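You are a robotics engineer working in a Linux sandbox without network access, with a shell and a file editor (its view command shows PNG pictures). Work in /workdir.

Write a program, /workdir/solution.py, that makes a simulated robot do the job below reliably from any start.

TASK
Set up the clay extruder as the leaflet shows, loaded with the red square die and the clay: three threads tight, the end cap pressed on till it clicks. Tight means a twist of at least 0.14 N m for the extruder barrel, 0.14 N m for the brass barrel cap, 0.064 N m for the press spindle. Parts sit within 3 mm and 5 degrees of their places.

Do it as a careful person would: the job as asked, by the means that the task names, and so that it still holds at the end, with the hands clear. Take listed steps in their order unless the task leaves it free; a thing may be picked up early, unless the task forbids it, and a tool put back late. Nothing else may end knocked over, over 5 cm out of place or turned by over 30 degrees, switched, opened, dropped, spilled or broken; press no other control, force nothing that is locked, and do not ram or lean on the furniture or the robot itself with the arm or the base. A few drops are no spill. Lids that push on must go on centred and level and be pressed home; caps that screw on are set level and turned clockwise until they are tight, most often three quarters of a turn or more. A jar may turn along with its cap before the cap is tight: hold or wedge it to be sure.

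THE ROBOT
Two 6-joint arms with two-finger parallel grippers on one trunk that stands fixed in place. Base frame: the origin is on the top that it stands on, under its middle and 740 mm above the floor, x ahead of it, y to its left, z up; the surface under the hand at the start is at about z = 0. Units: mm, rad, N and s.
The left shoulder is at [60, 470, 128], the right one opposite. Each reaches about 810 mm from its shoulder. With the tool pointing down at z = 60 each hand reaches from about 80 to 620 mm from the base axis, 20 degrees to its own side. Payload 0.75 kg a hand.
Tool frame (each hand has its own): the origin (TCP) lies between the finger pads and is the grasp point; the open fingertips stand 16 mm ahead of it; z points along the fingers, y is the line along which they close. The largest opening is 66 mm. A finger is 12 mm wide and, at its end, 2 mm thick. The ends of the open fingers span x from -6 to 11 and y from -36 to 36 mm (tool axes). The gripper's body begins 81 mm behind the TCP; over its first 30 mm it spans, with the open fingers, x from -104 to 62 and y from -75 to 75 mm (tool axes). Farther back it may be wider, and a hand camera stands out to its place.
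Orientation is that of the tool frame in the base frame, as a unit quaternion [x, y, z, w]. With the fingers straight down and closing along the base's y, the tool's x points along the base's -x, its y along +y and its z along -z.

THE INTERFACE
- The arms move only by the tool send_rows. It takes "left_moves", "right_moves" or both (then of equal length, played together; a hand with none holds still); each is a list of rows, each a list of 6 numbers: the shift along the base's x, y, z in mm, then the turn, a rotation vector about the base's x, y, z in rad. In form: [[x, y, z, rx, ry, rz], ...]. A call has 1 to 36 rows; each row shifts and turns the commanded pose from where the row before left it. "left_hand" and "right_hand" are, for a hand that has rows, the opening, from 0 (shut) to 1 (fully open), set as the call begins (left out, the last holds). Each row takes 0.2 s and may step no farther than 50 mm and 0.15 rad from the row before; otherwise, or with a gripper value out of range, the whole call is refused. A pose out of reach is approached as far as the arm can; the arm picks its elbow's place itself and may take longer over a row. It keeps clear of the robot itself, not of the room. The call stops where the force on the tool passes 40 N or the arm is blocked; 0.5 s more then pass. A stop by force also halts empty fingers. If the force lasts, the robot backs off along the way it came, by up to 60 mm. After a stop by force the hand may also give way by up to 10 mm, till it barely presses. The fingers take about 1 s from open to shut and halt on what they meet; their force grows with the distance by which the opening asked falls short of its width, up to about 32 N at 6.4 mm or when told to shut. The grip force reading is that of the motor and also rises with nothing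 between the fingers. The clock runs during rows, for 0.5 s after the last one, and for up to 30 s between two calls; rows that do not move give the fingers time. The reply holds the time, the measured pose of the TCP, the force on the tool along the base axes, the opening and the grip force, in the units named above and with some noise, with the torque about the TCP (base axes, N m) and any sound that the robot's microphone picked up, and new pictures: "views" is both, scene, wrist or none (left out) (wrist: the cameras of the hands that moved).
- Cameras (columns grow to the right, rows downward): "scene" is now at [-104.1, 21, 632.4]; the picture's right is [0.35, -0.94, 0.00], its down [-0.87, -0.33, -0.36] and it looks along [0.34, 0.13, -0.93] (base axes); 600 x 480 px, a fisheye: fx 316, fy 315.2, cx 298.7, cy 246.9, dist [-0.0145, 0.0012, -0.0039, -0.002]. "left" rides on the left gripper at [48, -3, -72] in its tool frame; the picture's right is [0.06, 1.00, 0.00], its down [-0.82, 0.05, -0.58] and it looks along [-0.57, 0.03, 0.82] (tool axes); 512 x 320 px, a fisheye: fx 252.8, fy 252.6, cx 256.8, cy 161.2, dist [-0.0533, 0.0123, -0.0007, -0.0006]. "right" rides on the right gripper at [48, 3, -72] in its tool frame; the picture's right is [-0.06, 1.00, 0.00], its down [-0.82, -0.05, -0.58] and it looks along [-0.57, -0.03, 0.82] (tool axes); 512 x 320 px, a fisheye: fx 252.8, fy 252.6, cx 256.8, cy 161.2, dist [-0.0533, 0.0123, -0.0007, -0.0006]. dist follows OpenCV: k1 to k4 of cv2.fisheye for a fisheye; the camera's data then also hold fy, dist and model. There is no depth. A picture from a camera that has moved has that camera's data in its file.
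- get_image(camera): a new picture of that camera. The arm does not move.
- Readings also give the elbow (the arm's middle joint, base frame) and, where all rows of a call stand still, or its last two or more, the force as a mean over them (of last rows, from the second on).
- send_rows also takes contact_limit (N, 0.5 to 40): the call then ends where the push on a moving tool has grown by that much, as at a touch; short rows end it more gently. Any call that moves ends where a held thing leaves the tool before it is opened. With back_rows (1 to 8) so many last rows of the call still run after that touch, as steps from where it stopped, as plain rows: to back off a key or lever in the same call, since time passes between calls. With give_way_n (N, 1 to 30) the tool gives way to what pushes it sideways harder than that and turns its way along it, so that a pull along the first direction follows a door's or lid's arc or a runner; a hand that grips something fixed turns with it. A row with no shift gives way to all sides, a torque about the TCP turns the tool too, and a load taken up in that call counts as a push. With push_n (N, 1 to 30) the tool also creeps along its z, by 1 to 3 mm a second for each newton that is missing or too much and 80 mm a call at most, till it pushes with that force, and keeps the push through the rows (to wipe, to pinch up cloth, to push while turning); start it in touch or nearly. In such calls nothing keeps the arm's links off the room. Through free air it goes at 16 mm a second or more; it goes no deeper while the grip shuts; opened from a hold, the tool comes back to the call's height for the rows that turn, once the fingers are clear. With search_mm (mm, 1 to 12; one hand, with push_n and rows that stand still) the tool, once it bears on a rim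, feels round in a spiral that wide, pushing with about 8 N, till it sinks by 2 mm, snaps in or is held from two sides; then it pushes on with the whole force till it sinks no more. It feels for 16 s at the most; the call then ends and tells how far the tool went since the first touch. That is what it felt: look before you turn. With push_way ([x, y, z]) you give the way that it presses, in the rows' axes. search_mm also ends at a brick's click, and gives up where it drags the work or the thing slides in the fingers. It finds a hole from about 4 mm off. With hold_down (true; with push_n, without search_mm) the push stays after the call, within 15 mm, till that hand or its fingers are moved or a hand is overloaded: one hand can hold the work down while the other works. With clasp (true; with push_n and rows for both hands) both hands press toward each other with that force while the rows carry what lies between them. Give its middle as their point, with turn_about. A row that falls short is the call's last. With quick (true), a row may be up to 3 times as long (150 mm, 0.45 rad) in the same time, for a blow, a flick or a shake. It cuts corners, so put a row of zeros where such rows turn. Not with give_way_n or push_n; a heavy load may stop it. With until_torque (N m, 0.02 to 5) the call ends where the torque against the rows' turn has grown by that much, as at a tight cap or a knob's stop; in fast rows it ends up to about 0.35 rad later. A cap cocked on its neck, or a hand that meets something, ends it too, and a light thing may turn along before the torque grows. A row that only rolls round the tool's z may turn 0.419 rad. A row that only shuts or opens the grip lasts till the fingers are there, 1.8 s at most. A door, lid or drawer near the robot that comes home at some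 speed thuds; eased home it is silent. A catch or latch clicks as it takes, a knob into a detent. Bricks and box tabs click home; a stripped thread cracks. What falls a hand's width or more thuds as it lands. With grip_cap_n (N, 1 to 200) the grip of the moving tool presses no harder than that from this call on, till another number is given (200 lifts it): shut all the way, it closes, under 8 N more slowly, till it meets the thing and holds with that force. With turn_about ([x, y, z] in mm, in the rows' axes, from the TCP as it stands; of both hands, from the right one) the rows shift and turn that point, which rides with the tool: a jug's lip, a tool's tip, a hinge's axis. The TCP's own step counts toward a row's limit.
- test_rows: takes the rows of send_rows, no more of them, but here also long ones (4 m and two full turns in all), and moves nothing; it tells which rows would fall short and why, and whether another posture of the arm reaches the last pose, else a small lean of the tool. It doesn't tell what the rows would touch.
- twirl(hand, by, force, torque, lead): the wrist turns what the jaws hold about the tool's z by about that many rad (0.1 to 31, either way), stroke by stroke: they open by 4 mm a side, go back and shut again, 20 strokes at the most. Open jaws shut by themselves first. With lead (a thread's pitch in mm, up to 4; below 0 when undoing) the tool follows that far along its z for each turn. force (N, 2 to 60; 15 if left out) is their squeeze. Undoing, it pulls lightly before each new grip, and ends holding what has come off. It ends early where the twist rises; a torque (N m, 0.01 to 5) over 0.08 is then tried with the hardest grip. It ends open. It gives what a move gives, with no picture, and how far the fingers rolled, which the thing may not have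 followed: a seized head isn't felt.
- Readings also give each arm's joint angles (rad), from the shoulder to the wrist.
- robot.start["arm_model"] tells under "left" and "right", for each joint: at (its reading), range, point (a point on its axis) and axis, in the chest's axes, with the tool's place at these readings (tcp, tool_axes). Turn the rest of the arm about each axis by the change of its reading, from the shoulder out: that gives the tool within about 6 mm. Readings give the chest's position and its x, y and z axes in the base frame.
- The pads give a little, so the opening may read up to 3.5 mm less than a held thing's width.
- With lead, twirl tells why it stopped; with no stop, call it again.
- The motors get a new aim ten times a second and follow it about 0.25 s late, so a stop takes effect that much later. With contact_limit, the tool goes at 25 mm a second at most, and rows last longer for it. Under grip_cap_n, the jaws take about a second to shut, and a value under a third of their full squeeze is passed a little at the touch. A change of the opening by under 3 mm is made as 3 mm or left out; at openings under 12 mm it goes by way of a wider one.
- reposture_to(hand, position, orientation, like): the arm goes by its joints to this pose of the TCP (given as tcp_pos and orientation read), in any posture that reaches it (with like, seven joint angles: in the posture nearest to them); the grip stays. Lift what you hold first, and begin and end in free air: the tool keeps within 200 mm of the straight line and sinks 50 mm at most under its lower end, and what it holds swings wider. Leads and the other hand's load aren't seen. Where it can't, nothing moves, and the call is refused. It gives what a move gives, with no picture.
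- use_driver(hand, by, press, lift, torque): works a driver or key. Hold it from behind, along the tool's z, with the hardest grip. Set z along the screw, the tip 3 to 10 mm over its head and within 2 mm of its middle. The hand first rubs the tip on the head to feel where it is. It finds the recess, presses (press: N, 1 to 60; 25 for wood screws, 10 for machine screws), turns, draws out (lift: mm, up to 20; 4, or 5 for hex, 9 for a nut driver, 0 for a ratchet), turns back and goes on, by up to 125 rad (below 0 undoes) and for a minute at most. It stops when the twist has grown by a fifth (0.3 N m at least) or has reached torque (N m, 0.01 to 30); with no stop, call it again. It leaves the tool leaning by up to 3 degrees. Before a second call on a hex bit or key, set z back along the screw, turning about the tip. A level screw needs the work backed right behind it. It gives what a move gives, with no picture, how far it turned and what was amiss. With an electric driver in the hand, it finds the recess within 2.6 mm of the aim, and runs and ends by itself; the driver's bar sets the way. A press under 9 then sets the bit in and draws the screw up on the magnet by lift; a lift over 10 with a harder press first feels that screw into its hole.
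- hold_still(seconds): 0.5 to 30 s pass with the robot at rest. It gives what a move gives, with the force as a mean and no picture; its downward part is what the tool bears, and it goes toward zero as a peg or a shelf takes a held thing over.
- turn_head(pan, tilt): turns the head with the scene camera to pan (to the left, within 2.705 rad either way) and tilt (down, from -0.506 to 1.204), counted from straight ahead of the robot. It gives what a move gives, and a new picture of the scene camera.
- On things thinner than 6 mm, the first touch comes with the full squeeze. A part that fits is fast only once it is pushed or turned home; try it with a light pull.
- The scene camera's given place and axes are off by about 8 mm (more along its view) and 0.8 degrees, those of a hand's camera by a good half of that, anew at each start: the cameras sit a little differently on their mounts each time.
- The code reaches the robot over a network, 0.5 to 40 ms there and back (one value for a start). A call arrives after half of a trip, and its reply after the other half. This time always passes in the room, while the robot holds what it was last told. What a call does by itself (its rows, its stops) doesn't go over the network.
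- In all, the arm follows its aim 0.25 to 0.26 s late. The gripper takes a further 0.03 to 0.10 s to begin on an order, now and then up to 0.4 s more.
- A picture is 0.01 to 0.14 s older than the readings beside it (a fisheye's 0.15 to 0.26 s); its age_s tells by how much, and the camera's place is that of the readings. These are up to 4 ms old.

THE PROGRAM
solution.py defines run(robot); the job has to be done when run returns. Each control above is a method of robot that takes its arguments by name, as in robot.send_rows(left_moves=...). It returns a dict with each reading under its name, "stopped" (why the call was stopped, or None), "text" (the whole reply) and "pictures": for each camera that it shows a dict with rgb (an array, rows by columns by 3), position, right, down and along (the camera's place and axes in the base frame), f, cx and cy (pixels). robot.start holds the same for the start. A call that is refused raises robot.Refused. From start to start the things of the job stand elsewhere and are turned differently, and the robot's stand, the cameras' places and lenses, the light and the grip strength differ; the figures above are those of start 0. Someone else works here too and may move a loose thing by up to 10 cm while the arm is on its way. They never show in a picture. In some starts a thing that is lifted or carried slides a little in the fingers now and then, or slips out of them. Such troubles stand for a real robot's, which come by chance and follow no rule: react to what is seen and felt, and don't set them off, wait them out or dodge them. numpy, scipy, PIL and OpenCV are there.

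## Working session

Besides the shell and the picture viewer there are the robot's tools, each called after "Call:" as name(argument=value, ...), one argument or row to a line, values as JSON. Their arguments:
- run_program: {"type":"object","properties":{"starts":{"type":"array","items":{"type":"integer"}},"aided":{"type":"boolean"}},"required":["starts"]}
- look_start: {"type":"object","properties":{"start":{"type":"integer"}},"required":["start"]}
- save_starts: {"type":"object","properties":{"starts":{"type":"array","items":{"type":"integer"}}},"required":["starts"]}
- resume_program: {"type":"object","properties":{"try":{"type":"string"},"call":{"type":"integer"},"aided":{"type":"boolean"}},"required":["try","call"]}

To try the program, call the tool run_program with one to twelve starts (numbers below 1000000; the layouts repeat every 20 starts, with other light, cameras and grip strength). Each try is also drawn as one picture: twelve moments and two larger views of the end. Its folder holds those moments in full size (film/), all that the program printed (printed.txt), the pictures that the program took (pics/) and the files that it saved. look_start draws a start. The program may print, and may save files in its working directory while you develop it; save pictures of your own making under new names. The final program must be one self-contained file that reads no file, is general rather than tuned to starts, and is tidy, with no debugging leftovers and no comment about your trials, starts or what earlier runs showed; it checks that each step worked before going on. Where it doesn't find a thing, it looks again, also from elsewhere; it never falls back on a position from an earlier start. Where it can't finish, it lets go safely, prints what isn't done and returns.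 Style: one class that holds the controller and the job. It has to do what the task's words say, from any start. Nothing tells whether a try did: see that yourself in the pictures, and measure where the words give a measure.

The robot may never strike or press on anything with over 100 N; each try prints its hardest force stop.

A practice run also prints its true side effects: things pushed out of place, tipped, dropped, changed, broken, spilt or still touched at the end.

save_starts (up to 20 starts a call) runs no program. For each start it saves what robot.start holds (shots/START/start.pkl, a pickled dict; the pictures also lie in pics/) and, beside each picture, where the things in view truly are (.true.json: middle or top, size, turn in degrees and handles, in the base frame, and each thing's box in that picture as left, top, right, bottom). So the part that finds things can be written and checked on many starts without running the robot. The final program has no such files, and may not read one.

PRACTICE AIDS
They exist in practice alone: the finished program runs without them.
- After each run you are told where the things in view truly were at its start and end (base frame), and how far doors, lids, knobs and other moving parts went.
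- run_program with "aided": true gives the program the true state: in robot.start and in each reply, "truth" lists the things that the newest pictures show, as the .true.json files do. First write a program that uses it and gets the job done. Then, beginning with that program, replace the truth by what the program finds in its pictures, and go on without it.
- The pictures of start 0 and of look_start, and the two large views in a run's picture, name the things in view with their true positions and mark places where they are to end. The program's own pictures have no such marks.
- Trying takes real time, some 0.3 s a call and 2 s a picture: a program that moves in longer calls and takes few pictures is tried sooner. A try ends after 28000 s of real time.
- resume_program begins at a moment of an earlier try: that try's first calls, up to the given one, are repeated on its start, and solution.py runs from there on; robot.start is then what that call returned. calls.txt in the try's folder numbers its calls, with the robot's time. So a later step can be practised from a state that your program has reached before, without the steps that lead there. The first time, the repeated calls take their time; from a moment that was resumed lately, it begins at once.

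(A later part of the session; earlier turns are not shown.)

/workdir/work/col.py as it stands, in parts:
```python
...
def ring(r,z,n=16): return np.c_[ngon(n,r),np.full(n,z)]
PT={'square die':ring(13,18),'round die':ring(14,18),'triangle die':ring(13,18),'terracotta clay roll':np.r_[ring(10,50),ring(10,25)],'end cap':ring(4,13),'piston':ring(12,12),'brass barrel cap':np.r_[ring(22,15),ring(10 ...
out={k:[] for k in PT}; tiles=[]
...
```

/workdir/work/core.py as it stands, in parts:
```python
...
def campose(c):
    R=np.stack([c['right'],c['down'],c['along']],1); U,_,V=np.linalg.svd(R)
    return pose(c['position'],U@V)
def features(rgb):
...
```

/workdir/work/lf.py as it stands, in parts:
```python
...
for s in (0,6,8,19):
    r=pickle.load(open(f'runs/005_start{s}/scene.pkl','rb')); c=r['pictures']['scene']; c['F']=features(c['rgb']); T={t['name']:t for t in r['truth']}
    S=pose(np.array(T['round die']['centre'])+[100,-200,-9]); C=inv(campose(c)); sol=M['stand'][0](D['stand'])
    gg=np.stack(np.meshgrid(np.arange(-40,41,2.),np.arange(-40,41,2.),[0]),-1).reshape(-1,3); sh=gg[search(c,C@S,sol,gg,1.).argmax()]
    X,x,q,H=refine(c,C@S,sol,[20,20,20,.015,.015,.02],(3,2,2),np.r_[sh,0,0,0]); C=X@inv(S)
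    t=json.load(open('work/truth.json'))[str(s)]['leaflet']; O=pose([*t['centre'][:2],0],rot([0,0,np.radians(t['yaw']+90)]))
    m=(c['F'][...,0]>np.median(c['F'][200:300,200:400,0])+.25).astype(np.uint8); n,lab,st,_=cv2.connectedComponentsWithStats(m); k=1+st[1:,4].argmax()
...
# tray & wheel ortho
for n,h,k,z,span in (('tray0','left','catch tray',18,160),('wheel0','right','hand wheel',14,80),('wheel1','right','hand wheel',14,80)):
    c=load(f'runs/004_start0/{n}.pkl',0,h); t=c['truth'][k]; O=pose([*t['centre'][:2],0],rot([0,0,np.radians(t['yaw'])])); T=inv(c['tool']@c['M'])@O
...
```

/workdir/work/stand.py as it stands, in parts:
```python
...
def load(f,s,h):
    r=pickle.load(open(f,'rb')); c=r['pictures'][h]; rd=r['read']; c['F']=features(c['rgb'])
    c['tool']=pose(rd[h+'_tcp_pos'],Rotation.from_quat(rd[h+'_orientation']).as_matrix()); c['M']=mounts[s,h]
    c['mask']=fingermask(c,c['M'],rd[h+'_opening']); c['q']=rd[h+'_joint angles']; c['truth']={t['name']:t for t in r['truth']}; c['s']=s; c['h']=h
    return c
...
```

```bash
mkdir -p /workdir/work/src; cd /workdir/work/src
cat > 00_geometry.py <<'E'
"""Sets up the clay extruder as its leaflet shows.

The head camera finds the stand and the parts. Each hand then calibrates itself on the stand, picks a
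part under its own camera, measures how the part lies in the fingers and fits it with a gentle push.
Units are mm, rad, N and s; a pose is a 4 x 4 matrix.
"""
from types import SimpleNamespace as Record

import cv2
import numpy as np
from numpy.linalg import norm
from scipy.spatial.transform import Rotation

TURN = 2 * np.pi
UP = np.array([0.0, 0.0, 1.0])


# ---------------------------------------------------------------- poses

def pose(place=(0, 0, 0), turn=np.eye(3)):
    place, turn = np.asarray(place, float), np.asarray(turn, float)
    result = np.zeros(np.broadcast_shapes(place.shape[:-1], turn.shape[:-2]) + (4, 4))
    result[..., :3, :3], result[..., :3, 3], result[..., 3, 3] = turn, place, 1
    return result


def about(axis, angle):
    """The rotation (or many of them) about axis 0, 1 or 2."""
    angle = np.asarray(angle, float)
    i, j = (axis + 1) % 3, (axis + 2) % 3
    result = np.zeros(angle.shape + (3, 3))
    result[..., axis, axis] = 1
    result[..., i, i] = result[..., j, j] = np.cos(angle)
    result[..., j, i], result[..., i, j] = np.sin(angle), -np.sin(angle)
    return result


def standing(x=0.0, y=0.0, z=0.0, yaw=0.0):
    return pose((x, y, z), about(2, yaw))


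def yaw_of(frame):
    return np.arctan2(frame[1, 0] - frame[0, 1], frame[0, 0] + frame[1, 1])


def inv(frame):
    return np.linalg.inv(frame)


def apply(frame, points):
    return np.asarray(points, float) @ frame[:3, :3].T + frame[:3, 3]


def twist(step):
    """The pose of a shift and a rotation vector."""
    return pose(step[:3], cv2.Rodrigues(np.array(step[3:6], float))[0])


def untwist(frame):
    return np.r_[frame[:3, 3], Rotation.from_matrix(frame[:3, :3]).as_rotvec()]


def wrap(angle, period=TURN):
    return (angle + period / 2) % period - period / 2


def lattice(*axes):
    return np.stack(np.meshgrid(*axes), -1).reshape(-1, len(axes))


def span(reach, step):
    count = int(reach / step)
    return np.arange(-count, count + 1) * float(step)


E
cat > 10_shapes.py <<'E'
# ---------------------------------------------------------------- shapes

def tube(outer, low, high, inner=0.0):
    return Record(kind='tube', outer=outer, inner=inner, low=low, high=high)


def prism(corners, low, high):
    return Record(kind='prism', corners=np.array(corners, float), low=low, high=high)


def box(x0, x1, y0, y1, low, high):
    return prism([(x0, y0), (x1, y0), (x1, y1), (x0, y1)], low, high)


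def mark(corners, height):
    """A closed line on a level face, such as the edge of a hole."""
    return Record(kind='mark', corners=np.array(corners, float), low=height, high=height)


def ngon(count, radius, phase=0.0, middle=(0, 0)):
    angles = phase + np.arange(count) * TURN / count
    return np.c_[radius * np.cos(angles), radius * np.sin(angles)] + middle


def lifted(solids, height, yaw=0.0):
    result = [Record(**{**vars(s), 'low': s.low + height, 'high': s.high + height}) for s in solids]
    for solid in result:
        if solid.kind != 'tube':
            solid.corners = solid.corners @ about(2, yaw)[:2, :2].T
    return result


def outline(solids, eye, step):
    """Points along the edges and contours that the eye may see, with their directions."""
    points, ways = [], []

    def shares(length):
        count = max(2, int(length / step))
        return (np.arange(count) + 0.5) / count

    def line(start, end):
        way = np.subtract(end, start)
        if norm(way) > 0.5:
            share = shares(norm(way))
            points.append(start + share[:, None] * way)
            ways.append(np.tile(way / norm(way), (len(share), 1)))

    for solid in solids:
        heights = {solid.low, solid.high}
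        if solid.kind == 'tube':
            for radius in {solid.inner, solid.outer} - {0}:
                angles = shares(TURN * radius) * TURN
                for z in heights:
                    points.append(np.c_[radius * np.cos(angles), radius * np.sin(angles), np.full(len(angles), z)])
                    ways.append(np.c_[-np.sin(angles), np.cos(angles), 0 * angles])
            half = np.arccos(solid.outer / max(norm(eye[:2]), solid.outer))
            for angle in np.arctan2(eye[1], eye[0]) + np.array([-half, half]):
                foot = solid.outer * np.array([np.cos(angle), np.sin(angle)])
                line(np.r_[foot, solid.low], np.r_[foot, solid.high])
        else:
            for start, end in zip(solid.corners, np.roll(solid.corners, -1, 0)):
                line(np.r_[start, solid.low], np.r_[start, solid.high])
                for z in heights:
                    line(np.r_[start, z], np.r_[end, z])
    return np.vstack(points), np.vstack(ways)


def sides(corners):
    """Outward normals and offsets of a polygon's sides."""
    along = np.roll(corners, -1, 0) - corners
    normals = np.c_[along[:, 1], -along[:, 0]] / norm(along, axis=1)[:, None]
    return normals, (corners * normals).sum(1)


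def hidden(solids, points, eye):
    """Tells for each point whether a solid lies between it and the eye."""
    ray = eye - points
    length = norm(ray, axis=1)
    ray = ray / length[:, None] + 1e-9
    result = np.zeros(len(points), bool)
    for solid in solids:
        if solid.kind == 'mark':
            continue
        ends = (np.array([[solid.low + 0.02], [solid.high - 0.02]]) - points[:, 2]) / ray[:, 2]
        first, last = np.maximum(ends.min(0), 0), np.minimum(ends.max(0), length)
        if solid.kind == 'tube':
            flat = (ray[:, :2] ** 2).sum(1)
            nearest = -(points[:, :2] * ray[:, :2]).sum(1) / flat
            inside = 0
            for radius, sign in ((solid.outer - 0.05, 1), (solid.inner + 0.05, -1)):
                half = np.sqrt(np.maximum(nearest ** 2 + (radius ** 2 - (points[:, :2] ** 2).sum(1)) / flat, 0))
                inside += sign * np.maximum(np.minimum(last, nearest + half) - np.maximum(first, nearest - half), 0)
        else:
            normals, offsets = sides(solid.corners)
            rate = ray[:, :2] @ normals.T + 1e-12
            cross = (offsets - 0.05 - points[:, :2] @ normals.T) / rate
            inside = (np.minimum(last, np.where(rate > 0, cross, np.inf).min(1))
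                      - np.maximum(first, np.where(rate < 0, cross, -np.inf).max(1)))
        result |= inside > 0.3
    return result


def distance(solids, points):
    """How far each point lies outside the solids; tubes count as full."""
    result = np.full(points.shape[:-1], np.inf)
    for solid in solids:
        if solid.kind == 'mark':
            continue
        if solid.kind == 'tube':
            level = np.hypot(points[..., 0], points[..., 1]) - solid.outer
        else:
            normals, offsets = sides(solid.corners)
            level = (points[..., :2] @ normals.T - offsets).max(-1)
        upright = np.maximum(solid.low - points[..., 2], points[..., 2] - solid.high)
        outside = np.hypot(np.maximum(level, 0), np.maximum(upright, 0))
        result = np.minimum(result, outside + np.minimum(np.maximum(level, upright), 0))
    return result


E
cat > 20_things.py <<'E'
# ---------------------------------------------------------------- the things

def kind(solids, patch, colour, spread, folds=0, **handling):
    """A thing as it stands on the table.

    patch is the solid that shows its colour: brightness, red and blue as logarithms against the table.
    folds is its rotational symmetry (0: round).
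    """
    return Record(solids=solids, patch=patch, colour=np.array(colour), spread=np.array(spread), folds=folds,
                  height=max(solid.high for solid in solids), **handling)


STAND = ([box(-110.2, 59.2, -61.6, 61.6, 0, 8), box(-25.4, 23.8, 27.5, 37.7, 8, 50),
          box(-25.4, 23.8, -37.7, -27.5, 8, 50), tube(41, 50, 60, 12.8), tube(22.8, 60, 68, 18.7)]
         + [prism(ngon(6, 6, TURN / 12, middle), 8, 11.8) for middle in lattice((-96.1, 46.2), (-49.2, 49.2))])
TRAY = [box(-65, 65, -25, 25, 0, 18), mark(box(-62.5, 62.5, -22.5, 22.5, 0, 0).corners, 18)]
DIE = tube(17.75, 0, 18)
WHEEL = [prism(ngon(16, np.tile([25.7, 28.8], 8)), 0, 14), mark(ngon(6, 6.2, TURN / 4), 14)]
SPINDLE = [tube(5.2, 0, 51), tube(10.7, 51, 65.2), prism(ngon(6, 5.6), 65.2, 78.6), tube(3.5, 78.6, 89)]
BLOCK = box(-30, 30, -30, 30, 0, 32)
SPINDLE_IN_BLOCK = 6.0
LEAFLET_LEAN = np.arctan2(145, 265)
LEAFLET_FACE = pose((-86, 0, 0), about(1, LEAFLET_LEAN - TURN / 4))
LEAFLET_SHEET = box(0, 302, -210, 210, -1, 0)

KINDS = {
    'stand': kind(STAND, STAND[0], (-0.36, -0.44, -0.02), (0.3, 0.16, 0.12), folds=1),
    'tray': kind(TRAY, TRAY[0], (0.4, -0.05, 0.11), (0.16, 0.07, 0.08), folds=2),
    'block': kind([BLOCK], BLOCK, (0.1, 0.13, -0.19), (0.25, 0.06, 0.08), folds=4),
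    'cap': kind([tube(28.8, 0, 14.7), tube(15.7, 14.7, 36, 5.3)], tube(28, 0, 15),
                (-0.35, 0.17, -0.62), (0.3, 0.09, 0.17)),
    'wheel': kind(WHEEL, tube(27, 0, 14), (-0.72, -0.05, 0.14), (0.22, 0.07, 0.09), folds=2),
    'barrel': kind([tube(27.7, 0, 9.7, 18.2), tube(23.15, 9.7, 88, 18.2)], tube(17.5, 88, 88),
                   (-0.72, -0.04, 0.11), (0.3, 0.07, 0.09)),
    'clay': kind([tube(17.5, 0, 49)], tube(17.5, 0, 49), (-0.15, 0.37, -0.09), (0.25, 0.08, 0.07)),
    'die': kind([DIE, mark(ngon(4, 8.5), 18)], DIE, (-0.17, 0.6, 0.04), (0.27, 0.13, 0.07), folds=4),
    'round die': kind([DIE], DIE, (-0.15, -0.28, 0.45), (0.27, 0.11, 0.14)),
    'triangle die': kind([DIE], DIE, (0.0, 0.1, -0.58), (0.25, 0.07, 0.16)),
    'piston': kind([tube(18.1, 0, 12), tube(6.5, 12, 32)], tube(18.1, 0, 12), (0.36, -0.05, 0.11), (0.2, 0.07, 0.08)),
    'end cap': kind([tube(9.8, 0, 14.3)], tube(9.8, 0, 14), (-0.11, 0.51, -0.17), (0.25, 0.11, 0.07)),
    'spindle': kind(SPINDLE, SPINDLE[1], (-0.2, -0.04, 0.1), (0.35, 0.06, 0.07), folds=6),
}


E
cat > 30_vision.py <<'E'
# ---------------------------------------------------------------- pictures

def make_view(picture):
    """A picture as brightness, red and blue in logarithms, with its lens and a mask of what is of no use."""
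    logs = np.log(cv2.GaussianBlur(picture['rgb'].astype(np.float32), (0, 0), 0.7) + 20)
    height, width = logs.shape[:2]
    rows, columns = np.mgrid[:height, :width]
    mask = np.hypot(columns - width / 2, rows - height / 2) > picture['f']
    mask[:3] = mask[-3:] = mask[:, :3] = mask[:, -3:] = True
    left, _, right = np.linalg.svd(np.c_[picture['right'], picture['down'], picture['along']])
    return Record(tones=np.dstack([logs.mean(2), logs[..., 0] - logs[..., 1], logs[..., 2] - logs[..., 1]]),
                  focal=np.array([picture['f'], picture['fy']]), middle=np.array([picture['cx'], picture['cy']]),
                  bend=picture['dist'], mask=mask.astype(np.uint8), given=pose(picture['position'], left @ right),
                  flows={})


def project(view, points):
    """Pixels of points that are given in the fisheye's own axes."""
    radius = np.hypot(points[..., 0], points[..., 1]) + 1e-9
    angle = np.minimum(np.arctan2(radius, points[..., 2]), 1.5)
    scale = angle * np.polyval(np.r_[view.bend[::-1], 1], angle ** 2) / radius
    return view.middle + view.focal * points[..., :2] * scale[..., None]


def read_at(image, pixels, outside=0):
    """The image's values at a table (rows by columns by 2) of pixels."""
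    return cv2.remap(image, pixels.astype(np.float32), None, cv2.INTER_LINEAR, borderValue=outside)


def silhouette(view, frame, solids):
    """The pixels that the solids cover; frame is their pose in the camera's axes."""
    image = np.zeros_like(view.mask)
    for solid in solids:
        points = apply(frame, outline([solid], inv(frame)[:3, 3], 4)[0])
        if (points[:, 2] > 0).sum() > 2:
            pixels = project(view, points[points[:, 2] > 0])
            cv2.fillConvexPoly(image, cv2.convexHull(pixels.round().astype(np.int32)), 1)
    return image


def grown(image, pixels):
    return cv2.dilate(image, cv2.getStructuringElement(cv2.MORPH_ELLIPSE, (2 * pixels + 1,) * 2))


def likeness(view, thing):
    """How well each pixel has the thing's colour, from 0 to 1."""
    apart = (((view.tones - view.table - thing.colour) / thing.spread) ** 2).sum(2)
    return ((view.mask == 0) / (1 + (apart / 4.5) ** 3)).astype(np.float32)


def colour_score(view, frame, thing):
    """The share of the thing's colour inside its patch, less that around the thing."""
    like, free = likeness(view, thing), view.mask == 0
    patch = silhouette(view, frame, [thing.patch]) > 0
    whole = silhouette(view, frame, thing.solids)
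    around = (grown(whole, 5) > grown(whole, 1)) & free
    if (patch & free).sum() < max(10, 0.3 * patch.sum()) or not around.any():
        return 0.0
    return like[patch & free].mean() - like[around].mean()


def edges_of(view, frame, solids, step, blockers=()):
    """The visible edge points of solids: their places, pixels, normals in the picture and weights.

    Solids that are given as a pair of arrays are ready points and directions.
    Blockers are pairs of solids and their pose in the camera's axes.
    """
    if isinstance(solids, tuple):
        points, ways = solids
        keep = np.ones(len(points), bool)
    else:
        points, ways = outline(solids, inv(frame)[:3, 3], step)
        keep = ~hidden(solids, points, inv(frame)[:3, 3])
    for others, where in blockers:
        keep &= ~hidden(others, apply(inv(where) @ frame, points), inv(where)[:3, 3])
    pixels = project(view, apply(frame, points))
    along = (project(view, apply(frame, points + 0.1 * ways)) - pixels) * 10 * step
    length = norm(along, axis=1) + 1e-9
    keep &= read_at(view.mask, pixels[None], 1)[0] == 0
    normals = np.c_[-along[:, 1], along[:, 0]] / length[:, None]
    return points[keep], pixels[keep], normals[keep], np.minimum(length[keep] / 4, 1)


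def flow(view, blur):
    """The blurred field of edge directions, as doubled angles."""
    if blur not in view.flows:
        dx, dy = (cv2.Sobel(view.tones, cv2.CV_32F, *order) / 8 for order in ((1, 0), (0, 1)))
        xx, xy, yy = (dx * dx).sum(2), (dx * dy).sum(2), (dy * dy).sum(2)
        strength = np.sqrt(xx + yy) + 1e-6
        gain = (view.mask == 0) / strength / (strength + 0.04)
        view.flows[blur] = cv2.GaussianBlur(np.dstack([(xx - yy) * gain, 2 * xy * gain]), (0, 0), blur)
    return view.flows[blur]


def shift_scores(view, frame, solids, shifts, blur, blockers=()):
    """How well the solids' edges lie on the picture's, for each shift along their own axes."""
    points, _, normals, weights = edges_of(view, frame, solids, 4, blockers)
    if len(points) < 5:
        return np.zeros(len(shifts))
    doubled = np.c_[normals[:, 0] ** 2 - normals[:, 1] ** 2, 2 * normals.prod(1)] * weights[:, None] / weights.sum()
    return np.concatenate([
        np.einsum('spk,pk->s', read_at(flow(view, blur), project(view, apply(frame, points + some[:, None]))), doubled)
        for some in np.array_split(shifts, 1 + len(shifts) // 500)])


def nearest_edges(view, pixels, normals, reach):
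    """For each pixel the offset along its normal to the likeliest edge, and that edge's strength."""
    offsets = np.arange(-reach - 1.5, reach + 1.6, 0.5)
    line = pixels[:, None] + offsets[:, None] * normals[:, None]
    aside = 1.5 * np.c_[normals[:, 1], -normals[:, 0]][:, None]
    profile = sum(cv2.remap(view.tones, (line + side * aside).astype(np.float32), None, cv2.INTER_CUBIC,
                            borderMode=cv2.BORDER_REPLICATE) for side in (-1, 0, 1)) / 3
    slope = norm(profile[:, 4:] - profile[:, :-4], axis=2) / 2
    before, here, after, offsets = slope[:, :-2], slope[:, 1:-1], slope[:, 2:], offsets[3:-3]
    merit = ((here >= before) & (here > after) & (read_at(view.mask, line[:, 3:-3], 1) == 0)) * np.minimum(here, 0.08)
    merit = merit * np.exp(-0.5 * (offsets / (0.6 * reach)) ** 2)
    best = np.arange(len(pixels)), merit.argmax(1)
    fraction = 0.25 * (before - after)[best] / np.minimum((before - 2 * here + after)[best], -1e-9)
    found = merit[best] > 0
    return np.where(found, offsets[best[1]] + fraction, 0), np.where(found, here[best], 0)


def slopes(place, state):
    """The twist of the pose place(state) per unit of each number of the state."""
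    back = inv(place(state))
    steps = np.array([back @ place(state + step) - np.eye(4) for step in 1e-5 * np.eye(len(state))]) / 1e-5
    return np.vstack([steps[:, :3, 3].T, steps[:, 2, 1], steps[:, 0, 2], steps[:, 1, 0]])


def fit(view, solids, place, mean, cov, reaches, shifts=None, blockers=()):
    """Fits the solids' edges to the picture. place(state) is their pose in the camera's axes.

    The state has a Gaussian prior. The best of the shifts gives the start, and the edges are sought within
    each of the reaches (pixels) in turn. Gives the new state, its covariance and the share of edges found.
    """
    state, prior = mean.copy(), np.linalg.inv(cov)
    if shifts is not None:
        scores = shift_scores(view, place(mean), solids, shifts, reaches[0] / 3, blockers)
        moves = slopes(place, mean)[:3]
        state += cov @ moves.T @ np.linalg.solve(moves @ cov @ moves.T + 0.01 * np.eye(3), shifts[scores.argmax()])
    for reach in reaches:
        frame = place(state)
        points, pixels, normals, weights = edges_of(view, frame, solids, 2, blockers)
        if weights.sum() < 4:
            return Record(state=mean, cov=cov, found=0.0, seen=0.0, odd=0.0)
        offsets, strength = nearest_edges(view, pixels, normals, reach)
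        rates = np.stack([((project(view, apply(frame @ twist(step), points)) - pixels) * normals).sum(1) / 1e-5
                          for step in 1e-5 * np.eye(6)], 1) @ slopes(place, state)
        trust = weights * np.clip((strength - 0.012) / 0.04, 0, 1) * min(2, 120 / weights.sum())
        step = np.zeros(len(state))
        for _ in range(4):
            pull = rates.T * trust / (1 + ((rates @ step - offsets) / (0.25 * reach)) ** 2) ** 1.5
            step = np.linalg.solve(pull @ rates + prior, pull @ offsets - prior @ (state - mean))
        state += step
    good = (abs(rates @ step - offsets) < 1) & (strength > 0.02)
    return Record(state=state, cov=np.linalg.inv(pull @ rates + prior), found=weights @ good / weights.sum(),
                  seen=weights.sum(), odd=np.sqrt((state - mean) @ prior @ (state - mean)))


def colour_peaks(view, camera, thing, area, count):
    """Standing poses within the area (x0, x1, y0, y1) where the thing's footprint best covers its colour."""
    cell, patch = 2.5, thing.patch
    xs, ys = np.arange(area[0], area[1], cell), np.arange(area[2], area[3], cell)
    ground = np.dstack([*np.meshgrid(xs, ys), np.full((len(ys), len(xs)), 0.3 * patch.low + 0.7 * patch.high)])
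    chart = read_at(likeness(view, thing), project(view, apply(inv(camera), ground)))
    size = patch.outer if patch.kind == 'tube' else norm(patch.corners, axis=1).max()
    cells = np.dstack(np.meshgrid(span(size + 12, cell), span(size + 12, cell), [(patch.low + patch.high) / 2]))
    yaws = [0.0] if patch.kind == 'tube' else np.arange(0, TURN / thing.folds, TURN / 36)
    scores = []
    for yaw in yaws:
        gap = distance([patch], cells @ about(2, yaw))
        inside, around = gap <= 0, (gap > 4) & (gap < 11)
        scores.append(cv2.filter2D(chart, -1, inside / inside.sum() - 0.5 * around / around.sum()))
    best, which = np.max(scores, 0), np.argmax(scores, 0)
    peaks = []
    while len(peaks) < count and best.max() > 0.12:
        row, column = np.unravel_index(best.argmax(), best.shape)
        peaks.append(standing(xs[column], ys[row], 0, yaws[which[row, column]]))
        cv2.circle(best, (int(column), int(row)), int(max(size, 20) / cell), 0, -1)
    return peaks


E
cat > /workdir/work/t_survey.py <<'E'
import sys,pickle,json,time; sys.path.insert(0,'work')
src=''.join(open(f'work/src/{n}.py').read() for n in ('00_geometry','10_shapes','20_things','30_vision')); exec(src)
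np.set_printoptions(precision=2,suppress=True,linewidth=200)
N={'tray':'catch tray','block':'spindle block','cap':'brass barrel cap','wheel':'hand wheel','barrel':'extruder barrel','clay':'terracotta clay roll','die':'square die'}
TR=json.load(open('work/truth.json'))
for s in (0,4,6,8,13,19):
    t0=time.time()
    v=make_view(pickle.load(open(f'runs/005_start{s}/scene.pkl','rb'))['pictures']['scene']); cam=v.given
    px=project(v,apply(inv(cam),lattice(np.arange(80,450,10),np.arange(-350,350,10),[0]))); v.table=np.median(read_at(v.tones,px[None])[0],0)
    out=[]
    for name,k in KINDS.items():
        if name=='spindle': continue
        t=TR[str(s)].get(N.get(name,name)); tp=np.array(t['centre'][:2]) if t else np.array(TR[str(s)]['round die']['centre'][:2])+[100,-200]
        res=[]
        for P in colour_peaks(v,cam,k,(-100,520,-500,500),4):
            pl=lambda z:inv(cam)@P@standing(*z)
            r=fit(v,k.solids,pl,np.zeros(4),np.diag([10,10,8,.1])**2,(3,2,2),lattice(span(10,1.5),span(10,1.5),[0]))
            Q=P@standing(*r.state); res.append((norm(Q[:2,3]-tp),r.found,colour_score(v,pl(r.state),k)))
        g=[r for r in res if r[0]<30]; b=[r for r in res if r[0]>=30]
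        f=lambda L:'%.2f/%.2f'%max(L,key=lambda r:r[1]+r[2])[1:] if L else '-'
        out.append(f'{name[:5]} {f(g)}|{f(b)}')
    print(s,'%.1fs'%(time.time()-t0),' '.join(out))
E
cd /workdir; export OMP_NUM_THREADS=1 OPENBLAS_NUM_THREADS=1; python3 work/t_survey.py
```

```text
0 3.1s stand -|0.52/0.70 tray 0.77/0.53|0.47/0.22 block 0.95/0.70|0.49/0.08 cap 0.87/0.78|0.52/0.27 wheel 0.80/0.84|0.58/0.32 barre 0.73/0.60|0.33/0.75 clay 0.99/0.69|0.26/0.12 die 0.67/0.55|0.44/0.45 round 0.80/0.67|- trian 0.76/0.68|0.81/0.11 pisto 0.79/0.52|0.41/0.41 end c 0.93/0.63|0.60/0.06
4 3.3s stand -|0.55/0.67 tray 0.55/0.66|0.38/0.36 block 0.94/0.55|0.57/0.18 cap 0.90/0.62|- wheel 0.83/0.70|0.50/0.37 barre 0.82/0.60|0.32/0.71 clay 0.85/0.52|0.41/0.42 die 0.71/0.53|- round 0.88/0.68|- trian 0.91/0.43|0.72/0.28 pisto 0.83/0.49|0.34/0.39 end c 0.96/0.59|0.44/0.63
6 3.0s stand 0.81/0.78|0.29/0.31 tray 0.43/0.69|0.45/0.30 block 0.91/0.68|0.59/0.21 cap 0.87/0.78|0.49/0.24 wheel 0.89/0.81|0.45/0.27 barre 0.64/0.71|0.33/0.72 clay 0.86/0.61|0.39/0.32 die 0.79/0.57|- round 0.97/0.73|0.48/0.11 trian 0.77/0.69|0.73/0.11 pisto 0.78/0.64|0.41/0.53 end c 0.96/0.64|0.42/0.35
8 3.1s stand 0.83/0.77|0.26/0.30 tray 0.58/0.68|0.61/0.47 block 0.92/0.70|0.42/0.17 cap 0.66/0.66|0.42/0.37 wheel 0.74/0.82|0.44/0.37 barre 0.59/0.49|0.35/0.78 clay 0.85/0.62|0.46/0.53 die 0.76/0.65|0.62/0.20 round 0.78/0.66|0.16/0.06 trian 0.73/0.61|- pisto 0.85/0.46|0.41/0.56 end c 0.98/0.53|0.27/0.17
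13 3.3s stand -|0.57/0.69 tray 0.67/0.72|0.53/0.41 block 0.88/0.64|0.43/0.12 cap 0.72/0.81|0.52/0.29 wheel 0.67/0.77|0.48/0.39 barre 0.73/0.41|0.44/0.72 clay 0.90/0.43|0.57/0.37 die 0.78/0.49|0.74/0.11 round 0.76/0.63|0.47/0.13 trian 0.74/0.58|0.65/0.25 pisto 0.89/0.55|0.41/0.56 end c 0.77/0.58|0.52/0.57
19 3.3s stand -|0.56/0.69 tray 0.67/0.75|0.47/0.38 block 0.90/0.68|0.58/0.42 cap 0.88/0.85|0.51/0.28 wheel 0.91/0.80|0.55/0.34 barre 0.78/0.65|0.38/0.81 clay 0.87/0.53|0.44/0.35 die 0.86/0.68|0.63/0.14 round 0.79/0.60|- trian 0.79/0.59|0.77/0.13 pisto 0.74/0.67|0.43/0.30 end c 0.96/0.67|0.43/0.36
```

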